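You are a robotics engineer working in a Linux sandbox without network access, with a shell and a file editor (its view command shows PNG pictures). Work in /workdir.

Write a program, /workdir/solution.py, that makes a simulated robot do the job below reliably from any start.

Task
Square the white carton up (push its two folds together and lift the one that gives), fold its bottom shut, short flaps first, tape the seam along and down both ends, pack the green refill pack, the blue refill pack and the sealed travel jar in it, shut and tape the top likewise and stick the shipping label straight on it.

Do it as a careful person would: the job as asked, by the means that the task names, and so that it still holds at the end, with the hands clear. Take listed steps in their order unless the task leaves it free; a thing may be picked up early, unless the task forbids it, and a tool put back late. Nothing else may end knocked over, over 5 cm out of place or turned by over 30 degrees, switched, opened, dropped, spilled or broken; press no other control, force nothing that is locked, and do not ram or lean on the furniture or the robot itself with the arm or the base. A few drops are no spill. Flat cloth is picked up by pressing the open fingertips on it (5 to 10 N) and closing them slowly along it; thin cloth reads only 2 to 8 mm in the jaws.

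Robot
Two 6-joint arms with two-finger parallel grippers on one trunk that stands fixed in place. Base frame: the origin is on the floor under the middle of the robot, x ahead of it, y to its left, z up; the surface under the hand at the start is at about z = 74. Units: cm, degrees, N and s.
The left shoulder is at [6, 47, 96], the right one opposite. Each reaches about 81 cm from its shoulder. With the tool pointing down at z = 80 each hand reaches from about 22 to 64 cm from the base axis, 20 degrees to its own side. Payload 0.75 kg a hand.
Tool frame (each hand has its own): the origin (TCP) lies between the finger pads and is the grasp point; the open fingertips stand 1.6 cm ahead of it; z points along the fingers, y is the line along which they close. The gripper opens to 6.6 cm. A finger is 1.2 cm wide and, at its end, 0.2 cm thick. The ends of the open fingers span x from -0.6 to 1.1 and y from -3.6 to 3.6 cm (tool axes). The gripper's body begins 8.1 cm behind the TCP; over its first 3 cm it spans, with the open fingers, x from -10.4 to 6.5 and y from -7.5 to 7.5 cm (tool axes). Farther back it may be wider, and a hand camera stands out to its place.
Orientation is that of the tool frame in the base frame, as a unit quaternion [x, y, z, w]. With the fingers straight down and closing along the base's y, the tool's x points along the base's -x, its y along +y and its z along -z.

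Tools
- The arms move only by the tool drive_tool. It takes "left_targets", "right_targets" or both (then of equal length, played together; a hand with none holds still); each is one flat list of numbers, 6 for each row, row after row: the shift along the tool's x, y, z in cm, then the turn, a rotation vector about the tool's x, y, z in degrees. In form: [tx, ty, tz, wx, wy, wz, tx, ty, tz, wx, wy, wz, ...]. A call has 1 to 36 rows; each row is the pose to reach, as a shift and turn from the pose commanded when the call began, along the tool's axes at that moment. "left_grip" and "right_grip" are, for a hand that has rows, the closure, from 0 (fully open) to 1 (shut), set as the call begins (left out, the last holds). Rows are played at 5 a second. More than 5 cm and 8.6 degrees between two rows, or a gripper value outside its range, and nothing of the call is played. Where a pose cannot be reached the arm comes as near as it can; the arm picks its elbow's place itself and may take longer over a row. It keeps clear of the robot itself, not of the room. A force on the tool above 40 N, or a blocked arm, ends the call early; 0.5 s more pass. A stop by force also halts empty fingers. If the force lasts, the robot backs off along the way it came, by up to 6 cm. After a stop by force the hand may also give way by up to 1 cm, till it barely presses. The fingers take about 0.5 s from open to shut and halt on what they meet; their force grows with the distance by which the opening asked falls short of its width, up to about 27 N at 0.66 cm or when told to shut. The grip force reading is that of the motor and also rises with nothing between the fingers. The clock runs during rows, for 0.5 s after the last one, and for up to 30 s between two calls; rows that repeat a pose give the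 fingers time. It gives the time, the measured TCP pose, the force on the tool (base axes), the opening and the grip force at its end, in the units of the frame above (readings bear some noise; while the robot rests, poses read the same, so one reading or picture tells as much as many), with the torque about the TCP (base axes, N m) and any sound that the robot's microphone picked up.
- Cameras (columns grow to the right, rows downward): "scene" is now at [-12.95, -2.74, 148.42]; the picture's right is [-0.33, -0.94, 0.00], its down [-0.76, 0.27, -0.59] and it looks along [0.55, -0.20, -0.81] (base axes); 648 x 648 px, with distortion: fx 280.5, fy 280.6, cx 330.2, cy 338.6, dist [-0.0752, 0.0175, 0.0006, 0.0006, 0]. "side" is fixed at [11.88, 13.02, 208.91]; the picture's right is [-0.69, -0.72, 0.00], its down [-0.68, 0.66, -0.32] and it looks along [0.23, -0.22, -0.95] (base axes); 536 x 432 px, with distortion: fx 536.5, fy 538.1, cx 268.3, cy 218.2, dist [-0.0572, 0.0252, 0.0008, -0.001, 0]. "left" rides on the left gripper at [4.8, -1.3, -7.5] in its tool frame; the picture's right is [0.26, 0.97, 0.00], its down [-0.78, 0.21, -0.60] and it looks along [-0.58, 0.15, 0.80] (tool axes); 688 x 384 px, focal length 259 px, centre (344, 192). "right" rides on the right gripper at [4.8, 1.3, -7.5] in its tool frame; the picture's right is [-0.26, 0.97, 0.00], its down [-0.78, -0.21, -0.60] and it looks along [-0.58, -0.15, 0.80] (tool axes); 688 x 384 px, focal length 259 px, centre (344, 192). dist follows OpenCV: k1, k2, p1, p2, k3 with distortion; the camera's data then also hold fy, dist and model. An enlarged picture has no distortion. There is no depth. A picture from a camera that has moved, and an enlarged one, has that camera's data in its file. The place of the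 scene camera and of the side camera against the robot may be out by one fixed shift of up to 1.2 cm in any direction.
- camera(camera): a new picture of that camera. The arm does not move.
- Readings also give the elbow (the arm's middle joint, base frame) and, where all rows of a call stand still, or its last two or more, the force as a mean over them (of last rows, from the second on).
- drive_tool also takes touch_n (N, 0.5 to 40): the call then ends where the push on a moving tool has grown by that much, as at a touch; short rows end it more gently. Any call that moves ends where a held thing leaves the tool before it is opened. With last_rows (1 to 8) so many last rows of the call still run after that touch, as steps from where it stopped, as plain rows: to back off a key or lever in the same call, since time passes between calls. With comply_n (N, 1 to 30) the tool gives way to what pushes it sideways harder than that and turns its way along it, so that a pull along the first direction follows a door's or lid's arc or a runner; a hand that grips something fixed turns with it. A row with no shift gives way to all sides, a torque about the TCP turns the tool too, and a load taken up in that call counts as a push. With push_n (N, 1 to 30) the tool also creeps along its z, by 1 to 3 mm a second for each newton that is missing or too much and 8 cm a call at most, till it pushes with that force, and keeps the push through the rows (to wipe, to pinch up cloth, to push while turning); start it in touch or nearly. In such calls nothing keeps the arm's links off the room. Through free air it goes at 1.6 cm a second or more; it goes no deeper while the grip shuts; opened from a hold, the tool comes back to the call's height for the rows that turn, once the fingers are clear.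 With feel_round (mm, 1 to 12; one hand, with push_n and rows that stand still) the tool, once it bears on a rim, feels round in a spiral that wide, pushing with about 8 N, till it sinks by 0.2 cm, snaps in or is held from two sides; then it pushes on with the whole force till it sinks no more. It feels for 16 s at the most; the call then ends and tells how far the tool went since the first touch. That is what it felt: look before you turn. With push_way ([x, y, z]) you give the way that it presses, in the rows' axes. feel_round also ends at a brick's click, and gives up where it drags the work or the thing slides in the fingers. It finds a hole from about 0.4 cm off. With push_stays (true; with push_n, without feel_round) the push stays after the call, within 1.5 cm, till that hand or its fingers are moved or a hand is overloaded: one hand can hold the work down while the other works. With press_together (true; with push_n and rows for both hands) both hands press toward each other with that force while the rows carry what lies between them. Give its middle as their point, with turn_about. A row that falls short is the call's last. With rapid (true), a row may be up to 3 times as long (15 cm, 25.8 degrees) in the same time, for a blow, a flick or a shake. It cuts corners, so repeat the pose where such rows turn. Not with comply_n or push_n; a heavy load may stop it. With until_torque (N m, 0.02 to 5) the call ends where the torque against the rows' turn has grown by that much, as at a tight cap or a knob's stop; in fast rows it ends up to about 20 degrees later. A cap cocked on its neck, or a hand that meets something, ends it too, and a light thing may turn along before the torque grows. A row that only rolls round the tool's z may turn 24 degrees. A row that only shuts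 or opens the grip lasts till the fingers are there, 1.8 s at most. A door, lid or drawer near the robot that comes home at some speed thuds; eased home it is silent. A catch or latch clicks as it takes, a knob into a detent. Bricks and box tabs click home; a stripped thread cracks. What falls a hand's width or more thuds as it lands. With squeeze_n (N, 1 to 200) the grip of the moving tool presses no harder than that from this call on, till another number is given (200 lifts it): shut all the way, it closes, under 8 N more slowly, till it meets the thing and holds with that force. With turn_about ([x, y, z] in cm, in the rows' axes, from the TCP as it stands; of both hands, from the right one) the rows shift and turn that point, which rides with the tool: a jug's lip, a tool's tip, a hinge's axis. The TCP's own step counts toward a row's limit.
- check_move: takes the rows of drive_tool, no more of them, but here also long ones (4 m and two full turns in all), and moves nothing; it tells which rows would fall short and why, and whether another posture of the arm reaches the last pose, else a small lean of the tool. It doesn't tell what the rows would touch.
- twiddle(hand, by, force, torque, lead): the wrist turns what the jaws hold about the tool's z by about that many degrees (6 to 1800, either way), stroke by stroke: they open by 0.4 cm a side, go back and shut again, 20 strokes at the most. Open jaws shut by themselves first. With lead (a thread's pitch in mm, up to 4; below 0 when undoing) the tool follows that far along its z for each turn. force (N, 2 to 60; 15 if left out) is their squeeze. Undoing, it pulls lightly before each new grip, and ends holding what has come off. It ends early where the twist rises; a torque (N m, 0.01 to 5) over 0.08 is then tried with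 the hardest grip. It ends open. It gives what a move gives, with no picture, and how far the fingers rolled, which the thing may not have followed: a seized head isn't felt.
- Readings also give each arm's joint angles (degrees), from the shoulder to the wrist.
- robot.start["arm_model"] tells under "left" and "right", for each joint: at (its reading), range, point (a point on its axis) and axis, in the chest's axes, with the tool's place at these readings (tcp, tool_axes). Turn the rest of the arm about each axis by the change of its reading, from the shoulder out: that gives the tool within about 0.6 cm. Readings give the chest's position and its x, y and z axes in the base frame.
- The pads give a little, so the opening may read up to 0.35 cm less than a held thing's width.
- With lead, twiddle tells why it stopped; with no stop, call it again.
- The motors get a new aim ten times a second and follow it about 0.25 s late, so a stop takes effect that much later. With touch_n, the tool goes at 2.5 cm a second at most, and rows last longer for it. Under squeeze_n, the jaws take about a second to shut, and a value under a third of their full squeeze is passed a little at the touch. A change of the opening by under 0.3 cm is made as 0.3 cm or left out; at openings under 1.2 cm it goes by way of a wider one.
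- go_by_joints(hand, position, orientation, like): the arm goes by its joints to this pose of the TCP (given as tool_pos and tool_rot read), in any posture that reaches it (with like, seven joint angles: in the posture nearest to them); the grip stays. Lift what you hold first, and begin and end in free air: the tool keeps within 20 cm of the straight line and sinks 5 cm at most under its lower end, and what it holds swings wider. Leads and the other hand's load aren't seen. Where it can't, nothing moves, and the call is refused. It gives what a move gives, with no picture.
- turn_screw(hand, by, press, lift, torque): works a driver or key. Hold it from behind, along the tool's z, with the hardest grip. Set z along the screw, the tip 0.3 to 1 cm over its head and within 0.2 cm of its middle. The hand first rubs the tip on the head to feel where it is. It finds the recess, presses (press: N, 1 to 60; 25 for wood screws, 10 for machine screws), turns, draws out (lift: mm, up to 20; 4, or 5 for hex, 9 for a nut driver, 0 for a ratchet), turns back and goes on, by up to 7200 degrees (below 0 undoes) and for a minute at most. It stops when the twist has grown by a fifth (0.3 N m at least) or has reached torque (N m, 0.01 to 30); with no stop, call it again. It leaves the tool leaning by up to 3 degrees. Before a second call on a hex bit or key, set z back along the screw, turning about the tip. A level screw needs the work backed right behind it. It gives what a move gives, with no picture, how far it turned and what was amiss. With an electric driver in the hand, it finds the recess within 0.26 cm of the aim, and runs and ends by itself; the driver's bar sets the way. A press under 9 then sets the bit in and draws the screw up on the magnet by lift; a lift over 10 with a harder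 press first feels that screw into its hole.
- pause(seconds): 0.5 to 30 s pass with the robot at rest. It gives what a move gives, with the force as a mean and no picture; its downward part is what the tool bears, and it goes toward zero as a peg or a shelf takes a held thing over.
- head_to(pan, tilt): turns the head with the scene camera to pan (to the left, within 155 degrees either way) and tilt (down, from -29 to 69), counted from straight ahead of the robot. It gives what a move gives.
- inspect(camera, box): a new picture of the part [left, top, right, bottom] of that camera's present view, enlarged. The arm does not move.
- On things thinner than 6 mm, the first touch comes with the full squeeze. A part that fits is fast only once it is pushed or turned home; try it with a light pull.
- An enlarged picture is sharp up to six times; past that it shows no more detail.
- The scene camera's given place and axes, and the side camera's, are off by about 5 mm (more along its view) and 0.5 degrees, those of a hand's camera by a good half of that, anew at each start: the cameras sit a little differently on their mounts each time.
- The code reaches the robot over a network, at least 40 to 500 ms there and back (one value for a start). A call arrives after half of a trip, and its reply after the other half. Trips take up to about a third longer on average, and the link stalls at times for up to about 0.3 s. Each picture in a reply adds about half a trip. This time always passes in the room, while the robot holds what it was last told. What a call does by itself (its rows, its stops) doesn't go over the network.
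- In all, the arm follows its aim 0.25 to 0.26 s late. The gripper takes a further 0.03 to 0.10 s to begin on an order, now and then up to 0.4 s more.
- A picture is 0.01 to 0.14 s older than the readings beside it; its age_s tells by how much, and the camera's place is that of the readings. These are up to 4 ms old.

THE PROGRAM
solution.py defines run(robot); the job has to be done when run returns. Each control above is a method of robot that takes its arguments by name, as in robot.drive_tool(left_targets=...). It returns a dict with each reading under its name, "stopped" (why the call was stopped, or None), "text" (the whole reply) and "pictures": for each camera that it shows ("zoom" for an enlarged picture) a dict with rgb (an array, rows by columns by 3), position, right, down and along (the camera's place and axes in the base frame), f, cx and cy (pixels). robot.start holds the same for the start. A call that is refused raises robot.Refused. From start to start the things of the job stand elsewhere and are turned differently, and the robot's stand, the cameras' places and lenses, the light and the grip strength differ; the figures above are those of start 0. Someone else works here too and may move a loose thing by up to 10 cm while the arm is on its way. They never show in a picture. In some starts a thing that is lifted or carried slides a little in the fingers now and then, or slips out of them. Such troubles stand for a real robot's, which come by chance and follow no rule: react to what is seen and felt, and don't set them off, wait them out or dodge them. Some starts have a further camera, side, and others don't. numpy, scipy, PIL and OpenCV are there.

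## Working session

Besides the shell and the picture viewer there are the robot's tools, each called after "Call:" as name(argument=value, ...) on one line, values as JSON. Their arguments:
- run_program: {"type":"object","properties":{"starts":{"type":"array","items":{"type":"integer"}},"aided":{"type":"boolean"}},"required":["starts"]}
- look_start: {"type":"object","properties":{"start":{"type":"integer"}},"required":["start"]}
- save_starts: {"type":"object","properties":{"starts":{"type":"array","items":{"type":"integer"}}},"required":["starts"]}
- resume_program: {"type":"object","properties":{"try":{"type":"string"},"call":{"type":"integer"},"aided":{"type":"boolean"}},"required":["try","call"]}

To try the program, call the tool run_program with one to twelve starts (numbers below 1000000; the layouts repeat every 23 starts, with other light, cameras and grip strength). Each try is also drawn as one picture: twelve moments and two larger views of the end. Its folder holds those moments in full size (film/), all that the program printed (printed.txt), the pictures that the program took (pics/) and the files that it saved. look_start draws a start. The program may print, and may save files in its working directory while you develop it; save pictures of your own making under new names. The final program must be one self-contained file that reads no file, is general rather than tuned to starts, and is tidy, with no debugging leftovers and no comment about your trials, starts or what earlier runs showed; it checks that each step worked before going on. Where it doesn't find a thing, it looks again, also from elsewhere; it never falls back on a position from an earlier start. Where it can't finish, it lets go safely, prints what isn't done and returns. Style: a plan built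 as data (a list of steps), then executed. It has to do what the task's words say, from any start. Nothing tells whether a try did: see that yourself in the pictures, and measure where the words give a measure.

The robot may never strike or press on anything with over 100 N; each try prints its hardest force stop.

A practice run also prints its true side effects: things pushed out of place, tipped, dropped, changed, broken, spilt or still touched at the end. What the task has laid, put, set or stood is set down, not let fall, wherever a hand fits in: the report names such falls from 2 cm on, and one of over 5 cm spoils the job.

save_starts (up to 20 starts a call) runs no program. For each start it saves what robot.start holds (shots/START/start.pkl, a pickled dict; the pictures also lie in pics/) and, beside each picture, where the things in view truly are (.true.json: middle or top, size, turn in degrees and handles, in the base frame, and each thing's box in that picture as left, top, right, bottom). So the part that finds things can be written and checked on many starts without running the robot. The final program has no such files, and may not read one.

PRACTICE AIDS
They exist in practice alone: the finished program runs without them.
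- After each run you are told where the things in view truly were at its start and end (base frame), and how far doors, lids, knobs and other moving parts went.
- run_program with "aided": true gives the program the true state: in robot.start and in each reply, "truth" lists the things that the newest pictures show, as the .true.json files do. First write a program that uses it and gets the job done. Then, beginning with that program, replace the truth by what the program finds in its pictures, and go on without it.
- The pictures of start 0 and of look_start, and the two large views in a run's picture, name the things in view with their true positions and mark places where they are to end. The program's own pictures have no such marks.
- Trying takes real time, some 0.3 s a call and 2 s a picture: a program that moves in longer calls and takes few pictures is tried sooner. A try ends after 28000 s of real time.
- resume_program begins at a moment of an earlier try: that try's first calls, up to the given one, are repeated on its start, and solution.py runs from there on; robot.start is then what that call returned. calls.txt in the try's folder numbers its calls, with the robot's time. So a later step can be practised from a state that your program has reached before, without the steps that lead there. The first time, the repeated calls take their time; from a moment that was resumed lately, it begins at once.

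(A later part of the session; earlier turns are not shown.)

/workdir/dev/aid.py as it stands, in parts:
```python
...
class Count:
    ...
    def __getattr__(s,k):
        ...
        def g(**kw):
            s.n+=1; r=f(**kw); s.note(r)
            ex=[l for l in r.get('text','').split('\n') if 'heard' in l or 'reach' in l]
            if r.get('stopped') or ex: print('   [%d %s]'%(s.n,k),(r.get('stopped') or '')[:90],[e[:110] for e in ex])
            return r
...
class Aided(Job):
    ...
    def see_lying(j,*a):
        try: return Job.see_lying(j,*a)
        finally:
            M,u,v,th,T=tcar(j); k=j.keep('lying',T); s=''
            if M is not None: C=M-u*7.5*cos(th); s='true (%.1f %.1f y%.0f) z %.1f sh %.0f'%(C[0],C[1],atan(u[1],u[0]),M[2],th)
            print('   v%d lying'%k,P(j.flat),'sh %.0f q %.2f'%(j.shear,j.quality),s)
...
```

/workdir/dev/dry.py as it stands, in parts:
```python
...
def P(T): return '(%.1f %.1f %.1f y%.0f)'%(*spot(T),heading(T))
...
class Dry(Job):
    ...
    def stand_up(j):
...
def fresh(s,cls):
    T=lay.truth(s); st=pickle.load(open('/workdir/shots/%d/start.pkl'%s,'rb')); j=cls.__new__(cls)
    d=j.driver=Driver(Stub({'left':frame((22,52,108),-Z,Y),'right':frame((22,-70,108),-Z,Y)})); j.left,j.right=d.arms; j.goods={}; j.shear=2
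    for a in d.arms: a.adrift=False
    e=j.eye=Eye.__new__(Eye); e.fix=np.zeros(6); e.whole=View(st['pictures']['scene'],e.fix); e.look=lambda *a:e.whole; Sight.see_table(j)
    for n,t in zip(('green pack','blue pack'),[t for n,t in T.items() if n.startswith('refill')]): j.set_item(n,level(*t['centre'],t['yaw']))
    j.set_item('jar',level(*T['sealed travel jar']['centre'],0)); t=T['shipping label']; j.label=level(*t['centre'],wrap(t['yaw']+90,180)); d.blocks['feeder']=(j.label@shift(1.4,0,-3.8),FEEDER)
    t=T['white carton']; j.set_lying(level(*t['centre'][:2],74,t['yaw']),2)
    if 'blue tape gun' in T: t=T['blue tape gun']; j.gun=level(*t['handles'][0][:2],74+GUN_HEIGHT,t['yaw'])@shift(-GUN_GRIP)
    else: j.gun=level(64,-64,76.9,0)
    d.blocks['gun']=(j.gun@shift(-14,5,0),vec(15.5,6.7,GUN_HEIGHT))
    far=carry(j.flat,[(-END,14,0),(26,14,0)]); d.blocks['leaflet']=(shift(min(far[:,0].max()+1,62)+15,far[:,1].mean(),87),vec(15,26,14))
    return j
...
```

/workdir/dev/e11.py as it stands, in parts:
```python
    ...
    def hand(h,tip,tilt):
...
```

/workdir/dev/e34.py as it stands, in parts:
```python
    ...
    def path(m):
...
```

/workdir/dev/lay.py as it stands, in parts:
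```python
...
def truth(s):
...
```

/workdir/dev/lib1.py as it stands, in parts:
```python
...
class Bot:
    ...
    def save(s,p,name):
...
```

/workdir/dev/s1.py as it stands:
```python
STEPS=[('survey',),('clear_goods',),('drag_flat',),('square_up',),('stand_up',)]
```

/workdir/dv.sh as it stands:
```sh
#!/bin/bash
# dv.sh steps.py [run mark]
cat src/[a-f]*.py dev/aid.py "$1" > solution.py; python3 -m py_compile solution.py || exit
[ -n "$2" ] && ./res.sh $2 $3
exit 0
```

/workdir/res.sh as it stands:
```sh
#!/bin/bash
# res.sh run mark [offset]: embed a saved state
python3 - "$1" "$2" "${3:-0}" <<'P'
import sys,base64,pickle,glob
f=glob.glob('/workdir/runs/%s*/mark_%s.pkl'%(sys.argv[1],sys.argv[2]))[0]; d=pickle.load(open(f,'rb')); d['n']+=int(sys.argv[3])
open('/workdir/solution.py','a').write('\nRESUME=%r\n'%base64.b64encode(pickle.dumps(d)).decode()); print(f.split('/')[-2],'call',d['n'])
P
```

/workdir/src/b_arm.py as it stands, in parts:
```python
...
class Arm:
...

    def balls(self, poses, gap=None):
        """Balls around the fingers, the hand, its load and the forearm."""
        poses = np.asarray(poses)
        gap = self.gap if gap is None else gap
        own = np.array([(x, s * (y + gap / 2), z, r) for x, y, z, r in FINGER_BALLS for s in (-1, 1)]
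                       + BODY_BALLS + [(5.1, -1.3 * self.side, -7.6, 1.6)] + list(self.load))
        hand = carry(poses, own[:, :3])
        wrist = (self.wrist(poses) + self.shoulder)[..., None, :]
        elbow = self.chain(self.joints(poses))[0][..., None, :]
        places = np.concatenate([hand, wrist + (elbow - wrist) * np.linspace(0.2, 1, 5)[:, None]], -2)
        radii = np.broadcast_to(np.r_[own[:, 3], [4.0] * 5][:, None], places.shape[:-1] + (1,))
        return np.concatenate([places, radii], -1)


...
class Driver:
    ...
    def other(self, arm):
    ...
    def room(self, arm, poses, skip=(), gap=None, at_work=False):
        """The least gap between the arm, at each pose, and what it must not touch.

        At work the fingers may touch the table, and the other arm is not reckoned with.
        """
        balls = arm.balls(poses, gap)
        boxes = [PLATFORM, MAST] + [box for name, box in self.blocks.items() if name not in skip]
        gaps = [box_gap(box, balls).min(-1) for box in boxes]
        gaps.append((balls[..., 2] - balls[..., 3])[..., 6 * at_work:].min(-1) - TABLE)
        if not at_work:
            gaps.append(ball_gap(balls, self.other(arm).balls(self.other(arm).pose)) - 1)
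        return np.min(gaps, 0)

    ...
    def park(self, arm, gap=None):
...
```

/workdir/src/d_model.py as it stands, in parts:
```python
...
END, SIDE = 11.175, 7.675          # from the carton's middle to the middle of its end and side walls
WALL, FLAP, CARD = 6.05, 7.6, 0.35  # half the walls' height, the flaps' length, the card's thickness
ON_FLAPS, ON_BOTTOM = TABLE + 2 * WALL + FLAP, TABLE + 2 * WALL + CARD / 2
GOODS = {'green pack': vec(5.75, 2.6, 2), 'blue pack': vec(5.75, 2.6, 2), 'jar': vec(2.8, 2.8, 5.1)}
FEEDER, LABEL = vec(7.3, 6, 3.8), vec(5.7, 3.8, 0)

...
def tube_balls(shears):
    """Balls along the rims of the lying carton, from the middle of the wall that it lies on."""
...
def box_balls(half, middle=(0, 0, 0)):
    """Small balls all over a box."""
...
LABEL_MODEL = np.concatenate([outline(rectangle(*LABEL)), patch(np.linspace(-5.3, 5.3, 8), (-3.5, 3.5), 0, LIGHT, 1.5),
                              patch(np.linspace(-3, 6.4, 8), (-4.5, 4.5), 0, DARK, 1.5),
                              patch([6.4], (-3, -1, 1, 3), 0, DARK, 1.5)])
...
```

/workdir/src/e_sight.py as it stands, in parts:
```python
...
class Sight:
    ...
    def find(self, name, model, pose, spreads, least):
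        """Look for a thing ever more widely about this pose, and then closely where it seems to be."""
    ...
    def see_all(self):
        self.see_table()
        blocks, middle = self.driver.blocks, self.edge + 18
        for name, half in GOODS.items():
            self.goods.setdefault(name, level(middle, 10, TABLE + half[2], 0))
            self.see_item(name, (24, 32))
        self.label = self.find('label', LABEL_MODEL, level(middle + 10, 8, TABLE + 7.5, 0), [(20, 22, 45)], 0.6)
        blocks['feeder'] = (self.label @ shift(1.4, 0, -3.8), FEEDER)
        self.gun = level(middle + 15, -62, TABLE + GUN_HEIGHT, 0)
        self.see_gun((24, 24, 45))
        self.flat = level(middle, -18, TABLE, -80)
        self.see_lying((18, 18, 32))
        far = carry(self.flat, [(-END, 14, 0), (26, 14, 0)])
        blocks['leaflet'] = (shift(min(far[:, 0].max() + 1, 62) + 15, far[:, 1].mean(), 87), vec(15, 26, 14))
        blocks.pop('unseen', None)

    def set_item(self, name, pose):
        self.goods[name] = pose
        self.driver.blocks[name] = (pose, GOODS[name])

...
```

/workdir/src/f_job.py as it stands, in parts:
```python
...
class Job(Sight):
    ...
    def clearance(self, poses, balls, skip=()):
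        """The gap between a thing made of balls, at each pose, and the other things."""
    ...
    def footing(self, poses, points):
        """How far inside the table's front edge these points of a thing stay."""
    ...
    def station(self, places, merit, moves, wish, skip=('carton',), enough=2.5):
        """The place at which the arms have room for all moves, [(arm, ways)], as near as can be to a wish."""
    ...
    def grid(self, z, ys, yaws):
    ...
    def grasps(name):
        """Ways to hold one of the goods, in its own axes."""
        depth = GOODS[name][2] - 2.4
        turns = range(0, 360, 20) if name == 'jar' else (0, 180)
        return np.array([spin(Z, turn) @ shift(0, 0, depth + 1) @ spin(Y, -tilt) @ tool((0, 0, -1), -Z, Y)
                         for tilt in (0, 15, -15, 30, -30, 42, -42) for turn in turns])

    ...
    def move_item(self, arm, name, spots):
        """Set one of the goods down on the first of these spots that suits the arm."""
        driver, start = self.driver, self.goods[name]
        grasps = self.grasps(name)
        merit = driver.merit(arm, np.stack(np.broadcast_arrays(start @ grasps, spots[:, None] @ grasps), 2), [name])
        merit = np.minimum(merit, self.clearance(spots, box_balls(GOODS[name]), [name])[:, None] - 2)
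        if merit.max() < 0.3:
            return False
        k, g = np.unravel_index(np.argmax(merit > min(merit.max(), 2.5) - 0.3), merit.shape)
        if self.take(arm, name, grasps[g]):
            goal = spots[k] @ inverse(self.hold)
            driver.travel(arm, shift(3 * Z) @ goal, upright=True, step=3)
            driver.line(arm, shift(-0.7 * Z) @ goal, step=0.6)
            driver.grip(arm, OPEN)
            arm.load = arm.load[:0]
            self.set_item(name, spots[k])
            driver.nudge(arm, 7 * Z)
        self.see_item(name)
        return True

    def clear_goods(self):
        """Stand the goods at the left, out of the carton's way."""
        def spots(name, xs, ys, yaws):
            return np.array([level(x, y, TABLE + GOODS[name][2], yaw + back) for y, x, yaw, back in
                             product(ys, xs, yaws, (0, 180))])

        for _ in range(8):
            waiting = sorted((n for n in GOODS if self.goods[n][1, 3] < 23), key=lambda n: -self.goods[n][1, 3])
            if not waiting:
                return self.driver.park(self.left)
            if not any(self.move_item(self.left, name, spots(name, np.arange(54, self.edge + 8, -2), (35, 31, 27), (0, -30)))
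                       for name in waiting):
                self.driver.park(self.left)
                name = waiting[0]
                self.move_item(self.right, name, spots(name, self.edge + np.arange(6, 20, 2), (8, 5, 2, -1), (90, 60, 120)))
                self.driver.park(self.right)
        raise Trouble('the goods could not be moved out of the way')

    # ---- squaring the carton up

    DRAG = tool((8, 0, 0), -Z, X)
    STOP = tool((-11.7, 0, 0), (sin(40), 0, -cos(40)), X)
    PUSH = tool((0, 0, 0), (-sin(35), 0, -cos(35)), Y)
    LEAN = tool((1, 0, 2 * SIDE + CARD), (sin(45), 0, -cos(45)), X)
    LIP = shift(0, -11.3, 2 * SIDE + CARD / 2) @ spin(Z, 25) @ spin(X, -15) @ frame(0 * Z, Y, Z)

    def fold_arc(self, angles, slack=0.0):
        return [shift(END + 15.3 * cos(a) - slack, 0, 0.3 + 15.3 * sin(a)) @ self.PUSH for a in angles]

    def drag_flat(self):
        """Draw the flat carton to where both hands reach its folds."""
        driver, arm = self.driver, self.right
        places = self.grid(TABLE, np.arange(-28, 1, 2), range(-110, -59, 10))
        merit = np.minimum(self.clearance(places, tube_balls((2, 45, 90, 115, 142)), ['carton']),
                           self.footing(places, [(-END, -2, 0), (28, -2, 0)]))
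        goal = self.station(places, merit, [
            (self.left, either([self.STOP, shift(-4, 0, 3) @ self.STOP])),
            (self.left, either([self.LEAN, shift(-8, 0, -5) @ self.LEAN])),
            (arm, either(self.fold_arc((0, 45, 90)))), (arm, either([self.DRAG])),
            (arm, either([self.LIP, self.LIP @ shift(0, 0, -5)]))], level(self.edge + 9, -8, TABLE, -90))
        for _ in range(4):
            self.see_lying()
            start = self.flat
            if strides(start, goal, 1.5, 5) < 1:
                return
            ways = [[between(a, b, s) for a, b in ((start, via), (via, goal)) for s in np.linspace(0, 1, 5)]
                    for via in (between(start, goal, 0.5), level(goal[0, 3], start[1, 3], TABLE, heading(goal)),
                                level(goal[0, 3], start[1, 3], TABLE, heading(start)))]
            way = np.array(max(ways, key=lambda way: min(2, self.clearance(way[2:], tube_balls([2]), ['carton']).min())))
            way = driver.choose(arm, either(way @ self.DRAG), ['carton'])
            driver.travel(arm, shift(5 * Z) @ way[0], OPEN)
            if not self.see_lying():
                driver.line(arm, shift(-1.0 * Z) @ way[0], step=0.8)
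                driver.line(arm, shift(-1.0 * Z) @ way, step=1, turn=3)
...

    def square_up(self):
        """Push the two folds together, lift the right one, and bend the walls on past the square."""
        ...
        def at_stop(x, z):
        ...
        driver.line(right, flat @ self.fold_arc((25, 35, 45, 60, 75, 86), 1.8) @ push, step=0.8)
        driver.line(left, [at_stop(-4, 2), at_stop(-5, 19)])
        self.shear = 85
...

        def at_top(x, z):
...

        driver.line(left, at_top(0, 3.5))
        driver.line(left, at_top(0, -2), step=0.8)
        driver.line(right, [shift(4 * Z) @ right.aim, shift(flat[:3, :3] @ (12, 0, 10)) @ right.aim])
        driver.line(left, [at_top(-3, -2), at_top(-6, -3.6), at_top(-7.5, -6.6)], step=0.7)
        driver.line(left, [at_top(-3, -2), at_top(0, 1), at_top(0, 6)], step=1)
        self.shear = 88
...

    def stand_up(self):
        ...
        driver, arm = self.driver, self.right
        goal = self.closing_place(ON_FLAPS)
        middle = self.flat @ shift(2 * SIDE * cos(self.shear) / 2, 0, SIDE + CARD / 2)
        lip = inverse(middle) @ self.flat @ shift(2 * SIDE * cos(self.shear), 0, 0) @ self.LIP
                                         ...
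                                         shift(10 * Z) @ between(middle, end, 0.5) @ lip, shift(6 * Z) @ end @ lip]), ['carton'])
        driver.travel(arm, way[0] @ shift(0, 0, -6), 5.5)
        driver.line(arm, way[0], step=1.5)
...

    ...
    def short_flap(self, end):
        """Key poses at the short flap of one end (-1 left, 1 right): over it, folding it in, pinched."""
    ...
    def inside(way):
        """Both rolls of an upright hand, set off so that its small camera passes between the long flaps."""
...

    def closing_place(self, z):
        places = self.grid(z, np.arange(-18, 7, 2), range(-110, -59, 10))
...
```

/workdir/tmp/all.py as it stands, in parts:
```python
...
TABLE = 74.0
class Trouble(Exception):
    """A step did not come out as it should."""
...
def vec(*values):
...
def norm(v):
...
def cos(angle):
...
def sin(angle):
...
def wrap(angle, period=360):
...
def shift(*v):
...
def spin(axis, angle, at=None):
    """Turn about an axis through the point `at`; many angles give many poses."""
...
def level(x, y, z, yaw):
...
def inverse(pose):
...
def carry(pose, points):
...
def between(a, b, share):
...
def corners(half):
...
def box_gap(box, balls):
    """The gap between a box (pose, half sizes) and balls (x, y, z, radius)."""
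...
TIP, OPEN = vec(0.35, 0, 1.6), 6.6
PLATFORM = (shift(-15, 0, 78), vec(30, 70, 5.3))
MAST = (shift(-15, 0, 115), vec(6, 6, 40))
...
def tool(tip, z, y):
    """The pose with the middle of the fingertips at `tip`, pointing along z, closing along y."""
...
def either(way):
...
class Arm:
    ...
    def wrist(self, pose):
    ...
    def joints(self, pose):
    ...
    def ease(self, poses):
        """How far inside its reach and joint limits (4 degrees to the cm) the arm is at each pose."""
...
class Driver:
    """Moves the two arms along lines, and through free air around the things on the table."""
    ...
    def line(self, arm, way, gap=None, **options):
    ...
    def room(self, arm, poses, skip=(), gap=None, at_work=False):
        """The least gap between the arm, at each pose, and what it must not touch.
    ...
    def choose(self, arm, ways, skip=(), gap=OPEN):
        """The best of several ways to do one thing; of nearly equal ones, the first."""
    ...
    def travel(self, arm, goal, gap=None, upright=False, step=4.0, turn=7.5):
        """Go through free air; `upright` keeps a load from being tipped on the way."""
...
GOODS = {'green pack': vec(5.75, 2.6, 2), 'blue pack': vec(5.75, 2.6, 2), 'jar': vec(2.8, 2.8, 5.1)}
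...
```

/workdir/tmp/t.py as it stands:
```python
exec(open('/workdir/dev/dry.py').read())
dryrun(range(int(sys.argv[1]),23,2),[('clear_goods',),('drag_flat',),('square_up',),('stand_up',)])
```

```bash
cd /workdir; python3 - <<'E'
import sys; sys.path.insert(0,'dev'); import lay
for s in range(23):
    T=lay.truth(s); print(s,[n for n in ('white carton','blue tape gun','shipping label','sealed travel jar') if n not in T],[ (n[13:],t['centre'],t.get('yaw')) for n,t in T.items() if 'white carton' not in T and 'white' in n][:4])
E
python3 dev/lay.py | head -3
```

```text
0 ['blue tape gun'] []
1 ['blue tape gun'] []
2 ['blue tape gun'] []
3 ['blue tape gun'] []
4 ['blue tape gun'] []
5 ['blue tape gun'] []
4 leaflet [69.8, -19.6, 87.3] [42.0, 19.3, 26.5]
10 leaflet [72.7, -18.5, 87.3] [42.0, 19.3, 26.5]
15 leaflet [77.8, -29.5, 87.3] [42.0, 19.3, 26.5]Traceback (most recent call last):
  File "<stdin>", line 3, in <module>
KeyError: 'centre'
```

View /workdir/tmp/m.png

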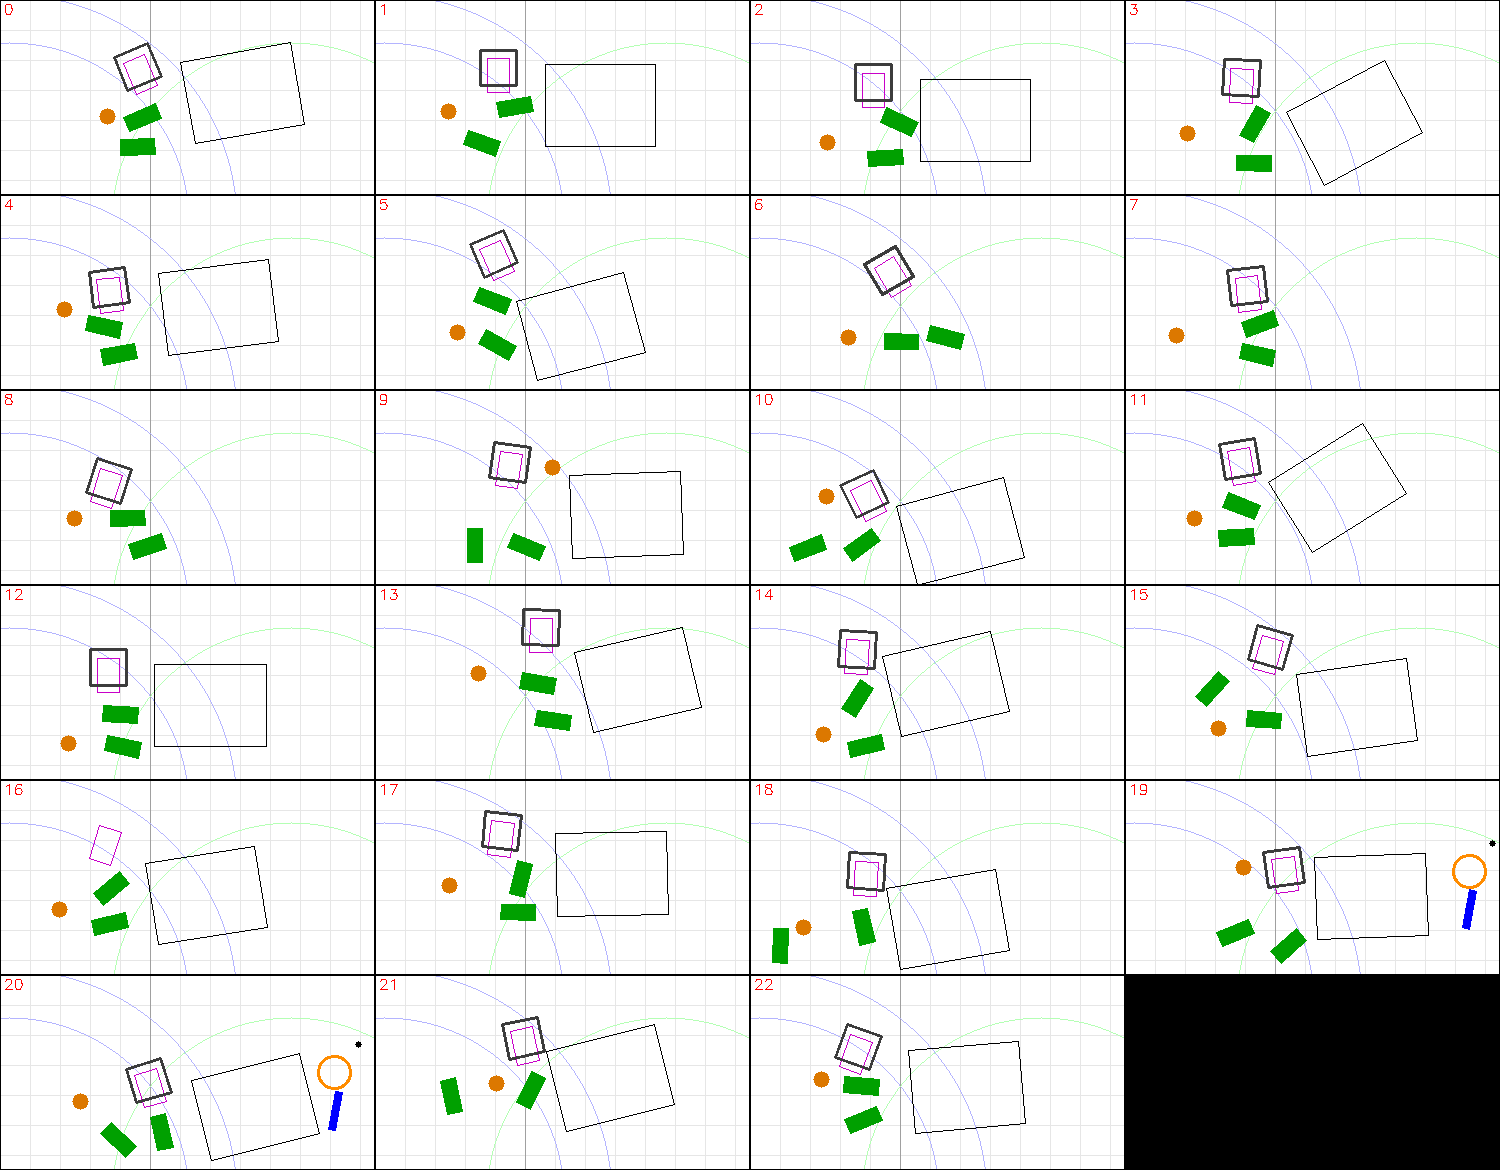

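```bash
cd /workdir; python3 - <<'E'
s=open('src/b_arm.py').read()
s=s.replace("gaps.append((balls[..., 2] - balls[..., 3])[..., 6 * at_work:].min(-1) - TABLE)","gaps.append(((balls[..., 2] - balls[..., 3])[..., 6 * at_work:].min(-1) - TABLE) * (5 if at_work else 1))")
s=s.replace("At work the fingers may touch the table, and the other arm is not reckoned with.","At work the fingers may touch the table, the hand may come close to it, and the other arm is left out.")
open('src/b_arm.py','w').write(s)
s=open('src/f_job.py').read()
a=s.index("    def clear_goods"); b=s.index("    # ---- squaring")
s=s[:a]+'''    def spots(self, name, ys, yaws, depth=60):
        xs = np.arange(depth, self.edge + 7.5, -2.5)
        return np.array([level(x, y, TABLE + GOODS[name][2], yaw) for y, x, yaw in product(ys, xs, yaws)])

    def clear_goods(self):
        """Stand the goods at the left, out of the way of the carton and the left hand."""
        for _ in range(8):
            waiting = [name for name, pose in self.goods.items()
                       if carry(pose, corners(GOODS[name]))[:, 1].min() < (23 if name == 'jar' else 16)]
            waiting.sort(key=lambda name: -self.goods[name][1, 3])
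            if not waiting:
                return self.driver.park(self.left)
            if not any(self.move_item(self.left, name, self.spots(name, range(38, 27 if name == 'jar' else 19, -4), (0, 180)))
                       for name in waiting):
                self.driver.park(self.left)
                self.move_item(self.right, waiting[0], self.spots(waiting[0], (8, 5, 2, -1), range(0, 360, 45), 45))
                self.driver.park(self.right)
        raise Trouble('the goods could not be moved out of the way')

'''+s[b:]
open('src/f_job.py','w').write(s)
s=open('dev/dry.py').read()
s=s.replace("    t=T['white carton']; j.set_lying","    if 'white carton' not in T: t=T['white carton back wall'] if 'white carton back wall' in T else None; y=T['white carton inside']['yaw']; T['white carton']=dict(centre=vec(*T['white carton inside']['top'])+5.5*vec(cos(y+90),sin(y+90),0),yaw=y)\n    t=T['white carton']; j.set_lying")
open('dev/dry.py','w').write(s)
E
python3 - <<'E'
import sys; sys.path.insert(0,'/workdir/dev'); import lay
for s in (6,7,8):
    T=lay.truth(s); print(s,[(n[13:],t.get('centre',t.get('top')),t.get('yaw')) for n,t in T.items() if 'white' in n][:4])
E
cat > dry.sh <<'E'
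#!/bin/bash
export OMP_NUM_THREADS=1 OPENBLAS_NUM_THREADS=1; python3 ${1:-tmp/t.py} 0 > tmp/o0 2>&1 & python3 ${1:-tmp/t.py} 1 > tmp/o1 2>&1; wait
if grep -q Traceback tmp/o0 tmp/o1; then grep -A30 Traceback tmp/o0 tmp/o1 -h | grep -v '\^\^' | tail -12 | cut -c1-200; fi; cat tmp/o0 tmp/o1 | grep '^ \?[0-9]' | sort -n | cut -c1-${2:-200}
E
chmod +x dry.sh; ./dry.sh
```

```text
6 [('inside', [48.2, -18.2, 81.8], -92.0), ('left bottom flap', [44.3, -14.5, 74.8], None), ('front bottom flap', [43.7, -18.0, 74.2], None), ('back bottom flap', [43.1, -33.0, 75.1], None)]
7 [('inside', [37.1, -16.4, 81.8], -96.0), ('left bottom flap', [33.4, -12.5, 74.8], None), ('front bottom flap', [32.7, -16.0, 74.2], None), ('left wall', [42.8, -13.4, 74.8], None)]
8 [('inside', [43.6, -16.0, 81.8], -83.0), ('left bottom flap', [39.2, -13.0, 74.8], None), ('front bottom flap', [39.2, -16.6, 74.2], None), ('left wall', [48.6, -11.9, 74.8], None)]
 0 e26 drag_ (35.6 -10.0 y-80) m0.9 stand (35.6 -8.0 y-90) m2.3 t155 cpu2
 1 e25 !!clear_goods: the goods could not be moved out of the way t39 cpu2
 2 e24 drag_ (32.1 -18.0 y-90) m0.6 !!stand_up: the right arm cannot reach far enough t141 cpu2
 3 e23 drag_ (29.6 -8.0 y-90) m0.6 stand (34.1 -8.0 y-90) m3.1 t126 cpu3
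 4 e23 !!clear_goods: the goods could not be moved out of the way t38 cpu2
 5 e22 drag_ (38.0 -14.0 y-90) m1.1 stand (33.5 -8.0 y-90) m3.4 t152 cpu2
 6 e25 drag_ (30.3 -8.0 y-90) m0.6 !!stand_up: the right arm cannot reach far enough t147 cpu2
 7 e24 !!clear_goods: the goods could not be moved out of the way t39 cpu2
 8 e24 !!clear_goods: no free way for the left arm t28 cpu1
 9 e22 !!clear_goods: the goods could not be moved out of the way t54 cpu3
10 e22 drag_ (30.9 -16.0 y-90) m0.6 stand (30.9 -10.0 y-90) m0.8 t131 cpu3
11 e26 drag_ (37.5 -14.0 y-80) m1.4 !!stand_up: the right arm cannot reach far enough t120 cpu3
12 e24 drag_ (29.9 -12.0 y-90) m0.6 stand (35.9 -8.0 y-90) m2.3 t134 cpu3
13 e31 drag_ (41.0 -12.0 y-80) m2.4 !!stand_up: the right arm cannot reach far enough t139 cpu2
14 e23 drag_ (37.7 -12.0 y-80) m1.9 stand (34.7 -8.0 y-90) m2.9 t149 cpu2
15 e23 drag_ (35.6 -8.0 y-80) m0.9 !!square_up: the left arm cannot reach far enough t101 cpu1
16 e27 drag_ (38.1 -8.0 y-80) m1.9 !!stand_up: the right arm cannot reach far enough t122 cpu2
17 e29 drag_ (39.4 -8.0 y-80) m2.0 !!stand_up: the right arm cannot reach far enough t140 cpu2
18 e23 drag_ (31.5 -16.0 y-90) m0.6 stand (33.0 -10.0 y-90) m2.0 t119 cpu2
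19 e22 drag_ (28.8 -16.0 y-90) m-0.4 stand (31.8 -8.0 y-90) m1.5 t154 cpu2
20 e21 drag_ (29.7 -22.0 y-90) m-1.2 !!square_up: the left arm cannot reach far enough t105 cpu2
21 e29 drag_ (36.4 -8.0 y-80) m1.2 !!stand_up: the right arm cannot reach far enough t120 cpu2
22 e26 !!clear_goods: the goods could not be moved out of the way t38 cpu2
```

```bash
cd /workdir; cat > tmp/t2.py <<'E'
exec(open('/workdir/dev/dry.py').read())
def why(j,arm,ways,skip=()):
    ways=np.array(ways); d=j.driver
    for w in ways.reshape(-1,*ways.shape[-3:]):
        b=arm.balls(w,OPEN); g={n:box_gap(x,b).min() for n,x in [('plat',PLATFORM),('mast',MAST),*d.blocks.items()] if n not in skip}; g['table']=(b[...,6:,2]-b[...,6:,3]).min()-74; n=min(g,key=g.get)
        print('  ease',arm.ease(w),'q5',arm.joints(w)[:,4].round(),'q6',arm.joints(w)[:,5].round(),'r',norm(arm.wrist(w)).round(),n,'%.1f'%g[n])
E
cat > tmp/t3.py <<'E'
exec(open('/workdir/tmp/t2.py').read())
j=fresh(1,Dry)
try: j.clear_goods()
except Trouble: print({n:P(g) for n,g in j.goods.items()})
for n in ('green pack','blue pack'): why(j,j.left,(j.goods[n]@j.grasps(n))[:6,None],[n])
for s in (2,11):
  j=fresh(s,Dry); j.clear_goods(); j.drag_flat(); print(P(j.flat))
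  for arm,w in((j.left,[j.STOP, shift(-4, 0, 3) @ j.STOP]),(j.left,[j.LEAN, shift(-8, 0, -5) @ j.LEAN]),(j.right,j.fold_arc((0,45,90))),(j.right,[j.LIP,j.LIP@shift(0,0,-5)])): why(j,arm,j.flat@either(w),['carton'])
  j.square_up(); c0=j.driver.choose
  def ch(arm,ways,skip=(),gap=OPEN): why(j,arm,ways,skip); return c0(arm,ways,skip,gap)
  j.driver.choose=ch
  try: j.stand_up()
  except Trouble as e: print(e)
E
python3 tmp/t3.py
```

```text
{'green pack': '(60.0 38.0 76.0 y0)', 'blue pack': '(44.6 3.4 76.0 y100)', 'jar': '(43.1 25.8 79.1 y0)'}
  ease [3.9] q5 [66.] q6 [-9.] r [55.] table 9.2
  ease [1.1] q5 [65.] q6 [170.] r [54.] jar 9.1
  ease [6.6] q5 [41.] q6 [-13.] r [50.] table 7.7
  ease [-0.7] q5 [95.] q6 [171.] r [60.] table 7.7
  ease [-1.3] q5 [100.] q6 [-9.] r [60.] table 9.1
  ease [2.1] q5 [40.] q6 [167.] r [49.] jar 7.0
  ease [1.1] q5 [74.] q6 [-148.] r [58.] feeder -2.2
  ease [0.5] q5 [76.] q6 [31.] r [59.] feeder -2.2
  ease [-3.5] q5 [104.] q6 [-150.] r [63.] feeder -2.4
  ease [4.6] q5 [51.] q6 [40.] r [54.] feeder -2.1
  ease [4.9] q5 [50.] q6 [-139.] r [53.] feeder -2.0
  ease [-4.1] q5 [103.] q6 [30.] r [63.] feeder -2.1
(32.1 -18.0 74.0 y-90)
  ease [-0.9  0.7] q5 [23. 24.] q6 [-178. -172.] r [47. 44.] table 1.9
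  ease [3.8 4.1] q5 [23. 24.] q6 [1. 7.] r [48. 44.] feeder 1.6
  ease [1.4 3.9] q5 [43. 28.] q6 [131. 159.] r [58. 50.] plat 11.1
  ease [1.1 5.3] q5 [44. 29.] q6 [-49. -21.] r [58. 50.] feeder 11.1
  ease [ 9.1 10.2 10.9] q5 [44. 56. 52.] q6 [25. 49. 72.] r [28. 28. 29.] gun -0.5
  ease [ 5.1 10.2 11. ] q5 [45. 57. 52.] q6 [-155. -130. -107.] r [28. 27. 29.] gun 1.3
  ease [6.8 6.3] q5 [71. 74.] q6 [-105. -108.] r [21. 20.] plat 0.6
  ease [7.2 6.7] q5 [71. 74.] q6 [74. 71.] r [22. 21.] plat 0.6
  ease [ 6.6  7.9 10.8 -1.4] q5 [ 71.  67.  51. 111.] q6 [-105. -141.  131.  126.] r [21. 23. 42. 60.] plat 0.6
  ease [ 6.9  8.2 11.  -1.8] q5 [ 71.  68.  52. 115.] q6 [ 74.  39. -48. -51.] r [21. 24. 42. 61.] plat 0.6
the right arm cannot reach far enough
(37.5 -14.0 74.0 y-80)
  ease [0.8 2.4] q5 [17. 18.] q6 [-172. -165.] r [45. 41.] table 1.9
  ease [2.4 2.8] q5 [18. 19.] q6 [ 7. 13.] r [45. 42.] table 1.9
  ease [3.2 3.6] q5 [36. 22.] q6 [127. 158.] r [56. 48.] table 11.6
  ease [2.9 3.8] q5 [37. 23.] q6 [-52. -22.] r [56. 48.] table 11.6
  ease [ 8.6 12.9 12.9] q5 [54. 63. 60.] q6 [40. 55. 72.] r [39. 38. 39.] gun -2.0
  ease [ 8.8 12.8 12.9] q5 [54. 63. 60.] q6 [-139. -124. -107.] r [39. 38. 39.] gun 1.4
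  ease [6.6 4.9] q5 [64. 67.] q6 [-101. -103.] r [21. 17.] plat 1.9
  ease [6.8 5.2] q5 [64. 67.] q6 [78. 77.] r [21. 18.] plat 1.6
  ease [ 6.3  7.7  9.8 -2. ] q5 [ 65.  44.  47. 110.] q6 [-100. -135.  124.  135.] r [20. 23. 44. 61.] plat 2.0
  ease [ 6.6  7.9  9.9 -2.5] q5 [ 65.  45.  48. 110.] q6 [ 79.  44. -54. -44.] r [21. 23. 44. 62.] plat 1.7
the right arm cannot reach far enough
```

```bash
cd /workdir; python3 - <<'E'
import sys; sys.path.insert(0,'dev'); import lay
T=lay.truth(1); print(T['label feeder'],T['shipping label'])
s=open('src/d_model.py').read()
s=s.replace("FEEDER, LABEL = vec(7.3, 6, 3.8), vec(5.7, 3.8, 0)","FEEDER, LABEL = vec(6, 6, 3.7), vec(5.7, 3.8, 0)")
open('src/d_model.py','w').write(s)
s=open('src/e_sight.py').read()
s=s.replace("""        self.label = self.find('label', LABEL_MODEL, level(middle + 10, 8, TABLE + 7.5, 0), [(20, 22, 45)], 0.6)
        blocks['feeder'] = (self.label @ shift(1.4, 0, -3.8), FEEDER)
""","""        self.set_label(self.find('label', LABEL_MODEL, level(middle + 10, 8, TABLE + 7.5, 0), [(20, 22, 45)], 0.6))
""")
s=s.replace("""    def set_item(""","""    def set_label(self, label):
        self.label = label
        self.driver.blocks.update(feeder=(label @ shift(2.6, 0, -3.8), FEEDER), label=(label, LABEL - 0.7))

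    def set_item(""")
open('src/e_sight.py','w').write(s)
s=open('src/f_job.py').read()
s=s.replace("""        turns = range(0, 360, 20) if name == 'jar' else (0, 180)
        return np.array([spin(Z, turn) @ shift(0, 0, depth + 1) @ spin(Y, -tilt) @ tool((0, 0, -1), -Z, Y)
                         for tilt in (0, 15, -15, 30, -30, 42, -42) for turn in turns])""","""        turns, offsets = (range(0, 360, 30), [0]) if name == 'jar' else ((0, 180), (0, 3.5, -3.5))
        return np.array([spin(Z, turn) @ shift(x, 0, depth + 1) @ spin(Y, -tilt) @ tool((0, 0, -1), -Z, Y)
                         for x, tilt, turn in product(offsets, (0, 20, -20, 40, -40), turns)])""")
s=s.replace("LEAN = tool((1, 0, 2 * SIDE + CARD), (sin(45), 0, -cos(45)), X)","LEAN = tool((-1, 0, 2 * SIDE + CARD), (sin(50), 0, -cos(50)), X)")
s=s.replace("(self.left, either([self.LEAN, shift(-8, 0, -5) @ self.LEAN])),","(self.left, either([shift(3 * Z) @ self.LEAN, shift(-8, 0, -5) @ self.LEAN])),")
s=s.replace("[at_top(-3, -2), at_top(0, 1), at_top(0, 6)]","[at_top(-3, -2), at_top(0, 1), at_top(-2, 6)]")
s=s.replace("tube_balls((2, 45, 90, 115, 142))","tube_balls((2, 45, 90, 125))")
a=s.index("        goal = self.closing_place(ON_FLAPS)\n"); b=s.index("        driver.travel(arm, way[0] @ shift(0, 0, -6), 5.5)")
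s=s[:a]+'''        middle = self.flat @ shift(SIDE * cos(self.shear), 0, SIDE + CARD / 2)
        lip = inverse(middle) @ self.flat @ shift(2 * SIDE * cos(self.shear), 0, 0) @ self.LIP
        upright = shift(-WALL * Z) @ spin(X, -90)
        goal = self.standing_place(ON_FLAPS, [(arm, either([shift(z * Z) @ upright @ lip for z in (0, 7)]))], -10)
        end = goal @ upright
        way = driver.choose(arm, either([middle @ lip, shift(12 * Z) @ middle @ lip,
                                         shift(10 * Z) @ between(middle, end, 0.5) @ lip, shift(6 * Z) @ end @ lip]), ['carton'])
'''+s[b:]
a=s.index("    def closing_place")
s=s[:a]+'''    def standing_place(self, z, moves, y):
        places = self.grid(z, np.arange(-26, 7, 2), range(-110, -59, 10))
        merit = np.minimum(self.clearance(places, box_balls((END, SIDE, 13.6), (0, 0, -6)), ['carton']) - 1,
                           self.footing(places, corners((END, SIDE, 0))))
        return self.station(places, merit, moves, level(self.edge + 11, y, z, -90))

    def closing_place(self, z):
        return self.standing_place(z, [(self.left, self.inside(self.short_flap(-1)[[0, 6, 8]])),
                                       (self.right, self.inside(self.short_flap(1)[[0, 6, 8]]))], -8)

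'''
open('src/f_job.py','w').write(s)
s=open('dev/dry.py').read()
s=s.replace("j.label=level(*t['centre'],wrap(t['yaw']+90,180)); d.blocks['feeder']=(j.label@shift(1.4,0,-3.8),FEEDER)","j.set_label(level(*t['centre'],wrap(t['yaw']+90,180)))")
open('dev/dry.py','w').write(s)
E
./dry.sh
```

```text
{'name': 'label feeder', 'centre': [57.6, 9.0, 77.7], 'size': [12.0, 11.8, 7.5], 'yaw': -90.0, 'tilt': 0, 'foot_top_z': [74.0, 81.5], 'box': [251, 117, 310, 180]} {'name': 'shipping label', 'centre': [55.0, 9.0, 81.5], 'size': [7.6, 11.4, 0.0], 'yaw': -90.0, 'tilt': 0, 'foot_top_z': [81.4, 81.6], 'box': [247, 127, 297, 170]}
 0 e26 drag_ (37.1 -8.0 y-80) m1.6 !!square_up: the left arm cannot reach far enough t103 cpu2
 1 e25 drag_ (38.2 -12.0 y-80) m1.9 stand (36.7 -16.0 y-90) m2.8 t167 cpu4
 2 e24 drag_ (32.1 -8.0 y-90) m0.6 stand (35.1 -14.0 y-90) m3.2 t150 cpu2
 3 e23 drag_ (35.6 -6.0 y-70) m1.7 stand (34.1 -12.0 y-90) m3.0 t136 cpu2
 4 e23 drag_ (38.8 -12.0 y-80) m1.3 !!square_up: the left arm cannot reach far enough t86 cpu2
 5 e22 drag_ (39.5 -10.0 y-90) m1.9 stand (33.5 -10.0 y-90) m2.5 t145 cpu2
 6 e25 !!clear_goods: no free way for the left arm t48 cpu9
 7 e24 drag_ (35.9 -12.0 y-90) m0.7 stand (35.9 -14.0 y-90) m2.6 t136 cpu2
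 8 e24 drag_ (36.8 -12.0 y-80) m1.5 stand (35.3 -14.0 y-90) m3.0 t150 cpu2
 9 e22 !!clear_goods: the goods could not be moved out of the way t54 cpu2
10 e22 drag_ (30.9 -12.0 y-90) m0.6 stand (33.9 -12.0 y-90) m2.8 t130 cpu2
11 e26 drag_ (37.5 -4.0 y-70) m2.1 stand (37.5 -18.0 y-90) m2.9 t135 cpu2
12 e24 drag_ (37.4 -8.0 y-90) m1.2 stand (35.9 -14.0 y-90) m2.6 t132 cpu2
13 e31 drag_ (41.0 -8.0 y-80) m2.7 stand (41.0 -26.0 y-90) m2.3 t152 cpu2
14 e23 drag_ (40.7 -12.0 y-80) m2.2 stand (34.7 -12.0 y-90) m2.6 t142 cpu2
15 e23 drag_ (37.1 -8.0 y-80) m1.4 !!square_up: the left arm cannot reach far enough t98 cpu1
16 e27 drag_ (41.1 -12.0 y-90) m2.1 stand (39.6 -16.0 y-100) m2.6 t126 cpu2
17 e29 drag_ (40.9 -8.0 y-80) m2.6 stand (43.9 -20.0 y-110) m2.6 t154 cpu2
18 e23 drag_ (31.5 -10.0 y-90) m0.6 stand (33.0 -10.0 y-90) m2.3 t117 cpu1
19 e22 drag_ (30.3 -8.0 y-90) m0.4 stand (31.8 -10.0 y-90) m2.3 t158 cpu2
20 e21 drag_ (29.7 -20.0 y-90) m-0.8 stand (32.7 -22.0 y-90) m2.7 t150 cpu2
21 e29 drag_ (37.9 -12.0 y-80) m1.9 stand (43.9 -20.0 y-110) m2.6 t133 cpu2
22 e26 drag_ (38.8 -10.0 y-90) m1.9 stand (38.8 -14.0 y-100) m2.5 t132 cpu3
```

```bash
cd /workdir; python3 - <<'E'
s=open('src/f_job.py').read()
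s=s.replace("driver.line(left, [at_stop(-4, 2), at_stop(-5, 19)])","driver.line(left, at_stop(-4, 2))")
s=s.replace("        driver.line(left, at_top(0, 3.5))\n","        driver.travel(left, at_top(0, 3.5))\n")
open('src/f_job.py','w').write(s)
E
cat > tmp/t3.py <<'E'
exec(open('/workdir/tmp/t2.py').read())
r0=Driver.route
def route(d,arm,goal,gap,up):
    try: return r0(d,arm,goal,gap,up)
    except Trouble:
        ends=np.array([arm.aim,goal]); print(P(arm.aim),P(goal),arm.joints(ends),d.room(arm,ends,gap=gap),arm.ease(ends)); raise
Driver.route=route
for s in (6,9):
    j=fresh(s,Dry); m0=j.move_item
    def mi(arm,name,spots):
        r=m0(arm,name,spots); print(arm.name,name,r,P(j.goods[name])); return r
    j.move_item=mi
    try: j.clear_goods()
    except Trouble as e: print(e,{n:P(g) for n,g in j.goods.items()})
g=j.goods['jar']@j.grasps('jar'); e=j.right.ease(g); why(j,j.right,g[np.argsort(-e)[:5],None],['jar'])
E
python3 tmp/t3.py | uniq | head -40
```

```text
left jar True (60.0 38.0 79.1 y0)
left blue pack True (45.0 38.0 76.0 y0)
(33.7 -11.0 80.6 y-104) (45.8 26.0 79.6 y-0) [[ -55.9   54.1   61.1  -43.2   44.4 -105.7]
 [ -37.9   25.7  122.5   94.    23.3   54.8]] [3.7 2.7] [4.  3.8]
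no free way for the left arm {'green pack': '(32.7 -15.0 76.0 y-104)', 'blue pack': '(45.0 38.0 76.0 y0)', 'jar': '(60.0 38.0 79.1 y0)'}
left green pack True (60.0 38.0 76.0 y0)
left blue pack True (42.5 38.0 76.0 y0)
left jar False (54.3 -9.1 79.1 y0)
right jar False (54.3 -9.1 79.1 y0)
left jar False (54.3 -9.1 79.1 y0)
right jar False (54.3 -9.1 79.1 y0)
left jar False (54.3 -9.1 79.1 y0)
right jar False (54.3 -9.1 79.1 y0)
left jar False (54.3 -9.1 79.1 y0)
right jar False (54.3 -9.1 79.1 y0)
left jar False (54.3 -9.1 79.1 y0)
right jar False (54.3 -9.1 79.1 y0)
left jar False (54.3 -9.1 79.1 y0)
right jar False (54.3 -9.1 79.1 y0)
the goods could not be moved out of the way {'green pack': '(60.0 38.0 76.0 y0)', 'blue pack': '(42.5 38.0 76.0 y0)', 'jar': '(54.3 -9.1 79.1 y0)'}
  ease [6.3] q5 [41.] q6 [-102.] r [52.] leaflet -1.0
  ease [6.3] q5 [41.] q6 [76.] r [52.] leaflet -1.5
  ease [4.8] q5 [54.] q6 [93.] r [54.] leaflet -8.3
  ease [4.8] q5 [27.] q6 [-59.] r [50.] leaflet -5.0
  ease [4.6] q5 [26.] q6 [119.] r [49.] leaflet -4.7
```

```bash
cd /workdir; python3 - <<'E'
s=open('src/e_sight.py').read()
s=s.replace("blocks['leaflet'] = (shift(min(far[:, 0].max() + 1, 62) + 15, far[:, 1].mean(), 87), vec(15, 26, 14))","front = max(min(far[:, 0].max() + 1, 62), self.edge + 38)\n        blocks['leaflet'] = (shift(front + 15, far[:, 1].mean(), 87), vec(15, 26, 14))")
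open('src/e_sight.py','w').write(s)
s=open('dev/dry.py').read()
s=s.replace("shift(min(far[:,0].max()+1,62)+15","shift(max(min(far[:,0].max()+1,62),j.edge+38)+15")
open('dev/dry.py','w').write(s)
s=open('src/b_arm.py').read()
s=s.replace('''    def balls(self, poses, gap=None):''','''    def passes(self, a, b):
        """Whether the arm can go straight from one pose to the other."""
        poses = np.array([between(a, b, share) for share in np.linspace(0, 1, 12)])
        return self.ease(poses).min() > 0 and np.abs(np.diff(self.joints(poses), axis=0)).max() < 40

    def balls(self, poses, gap=None):''')
open('src/b_arm.py','w').write(s)
s=open('src/f_job.py').read()
s=s.replace('''        if merit.max() < 0.3:
            return False
        k, g = np.unravel_index(np.argmax(merit > min(merit.max(), 2.5) - 0.3), merit.shape)
''','''        for k, g in zip(*np.unravel_index(np.argsort(-np.minimum(merit, 2.4).round(), None, 'stable'), merit.shape)):
            if merit[k, g] < 0:
                return False
            if arm.passes(shift(6 * Z) @ start @ grasps[g], shift(6 * Z) @ spots[k] @ grasps[g]):
                break
''')
open('src/f_job.py','w').write(s)
E
./dry.sh | grep '!!\|Err\|^ 9\|^ 6'; ./dv.sh dev/s1.py 079 1
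```

```text
 6 e25 drag_ (36.3 -14.0 y-80) m1.2 stand (36.3 -16.0 y-90) m3.1 t149 cpu2
 9 e22 drag_ (36.5 -12.0 y-80) m1.1 stand (33.5 -10.0 y-90) m2.5 t177 cpu3
079_start4 call 81
```

```bash
cd /workdir; sed -i "s/        try: return Job.see_lying(j,\*a)/        try: return Job.see_lying(j,*a)/" dev/aid.py; python3 - <<'E'
s=open('/workdir/dev/aid.py').read()
s=s.replace("if r.get('stopped') or ex: print(","if (r.get('stopped') and 'as was asked' not in r['stopped']) or ex: print(")
open('/workdir/dev/aid.py','w').write(s)
E
./dv.sh dev/s1.py
```

```text
(no output)
```

Call:
run_program(starts=[4], aided=true)

```text
start 4: the program ran to its end; ended at 185 s after 87 calls; force stops 0; side effects: none; picture: runs/080_start4/film.png
truly, at the start (base frame, cm): white carton middle [41.8, -15.2, 74.2], turned -83.0 degrees; refill pack middle [27.1, 10.4, 76.0], turned -79.0 degrees; white carton inside top [36.3, -15.9, 81.8], turned -83.0 degrees; refill pack middle [36.3, 15.5, 76.0], turned 77.0 degrees; sealed travel jar middle [42.0, 28.5, 79.1], turned 160.0 degrees; shipping label middle [46.7, 13.5, 81.5], turned -83.0 degrees; white carton left bottom flap middle [31.9, -12.9, 74.8], turned to 0.0 degrees (shut 90.0, open 0.0); white carton front bottom flap middle [32.0, -16.4, 74.2], turned to 0.0 degrees (shut 90.0, open 0.0); white carton left wall middle [41.3, -11.7, 74.8], turned to 2.0 degrees (shut 90.0, open 0.0); label feeder middle [49.3, 13.8, 77.7], turned -83.0 degrees; white carton left top flap middle [50.7, -10.4, 74.8], turned to 0.0 degrees (shut 90.0, open 0.0); white carton back bottom flap middle [33.9, -31.3, 75.1], turned to 0.0 degrees (shut 90.0, open 0.0); white carton front top flap middle [51.6,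 -13.9, 74.2], turned to 0.0 degrees (shut 90.0, open 0.0); white carton back wall middle [43.7, -30.0, 75.1], turned to 178.0 degrees (shut 90.0, open 0.0); white carton back top flap middle [53.5, -28.7, 75.1], turned to 0.0 degrees (shut 90.0, open 0.0); leaflet middle [69.8, -19.6, 87.3], turned -87.0 degrees
truly, at the end (base frame, cm): white carton middle [41.8, -15.2, 74.2], turned -83.0 degrees; refill pack middle [27.1, 10.4, 76.0], turned -79.0 degrees; white carton inside top [36.3, -15.9, 81.8], turned -83.0 degrees; refill pack middle [36.3, 15.5, 76.0], turned 77.0 degrees; sealed travel jar middle [42.0, 28.5, 79.1], turned 160.0 degrees; shipping label middle [46.7, 13.5, 81.5], turned -83.0 degrees; label feeder middle [49.3, 13.8, 77.7], turned -83.0 degrees; white carton left bottom flap middle [31.9, -12.9, 74.8], turned to 0.0 degrees (shut 90.0, open 0.0); white carton left wall middle [41.3, -11.7, 74.8], turned to 2.0 degrees (shut 90.0, open 0.0); white carton front bottom flap middle [32.0, -16.4, 74.2], turned to 0.0 degrees (shut 90.0, open 0.0); white carton left top flap middle [50.7, -10.4, 74.8], turned to 0.0 degrees (shut 90.0, open 0.0); white carton front top flap middle [51.6, -13.9, 74.2], turned to 0.0 degrees (shut 90.0, open 0.0)
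truly, parts that move: white carton left bottom flap turns from 90 (shut) to 0 (open) degrees: 0 at the start, 0 to 0 on the way, 0 at the end; white carton front bottom flap turns from 90 (shut) to 0 (open) degrees: 0 at the start, 0 to 0 on the way, 0 at the end; white carton left wall turns from 90 (shut) to 0 (open) degrees: 2 at the start, 2 to 2 on the way, 2 at the end; white carton left top flap turns from 90 (shut) to 0 (open) degrees: 0 at the start, 0 to 0 on the way, 0 at the end; white carton back bottom flap turns from 90 (shut) to 0 (open) degrees: 0 at the start, 0 to 0 on the way, 0 at the end; white carton front top flap turns from 90 (shut) to 0 (open) degrees: 0 at the start, 0 to 0 on the way, 0 at the end; white carton back wall turns from 90 (shut) to 0 (open) degrees: 178 at the start, 178 to 178 on the way, 178 at the end; white carton back top flap turns from 90 (shut) to 0 (open) degrees: 0 at the start, 0 to 0 on the way, 0 at the end
   v1 lying (41.9 -15.4 74.0 y-83) sh 2 q 0.63 
edge 22.2 gun (64.3 -62.6 76.9 y-4) label (46.9 13.3 81.5 y6) ['(27.1 10.1 76.0 y-79)', '(36.4 15.3 76.0 y77)', '(42.1 28.2 79.1 y0)']
   v2 lying (42.0 -15.5 74.0 y-83) sh 2 q 0.61 
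edge 22.4 gun (64.3 -62.6 76.9 y-4) label (46.9 13.3 81.5 y6) ['(27.2 10.1 76.0 y-79)', '(36.5 15.3 76.0 y77)', '(42.2 28.2 79.1 y0)']
#1 survey done: call 81 t=158 cpu 27 margin 0.0
TROUBLE clear_goods the green pack is not to be seen
   at l tip [26.4 13.4 81.6] err [-0.6  0.3 -0.4] F [-5.6  8.8  0.3] w 6.59 ease 11.0
   at r tip [ 21.6 -70.  106. ] err [-0.1  0.  -0.4] F [-0.2 -0.4 -0.1] w 0.0 ease 8.3
```

```bash
cd /workdir; cat > solution.py <<'E'
from PIL import Image
def run(robot):
    for c in ('left','scene'):
        r=robot.camera(camera=c); p=r['pictures'][c]; Image.fromarray(p['rgb']).save('v_%s.png'%c); print({k:v for k,v in p.items() if k!='rgb'})
    print(r['left_tool_pos'],r['left_tool_rot'])
E
ls runs/080_start4/pics | tail -3
```

```text
105_zoom.png
106_zoom.json
106_zoom.png
```

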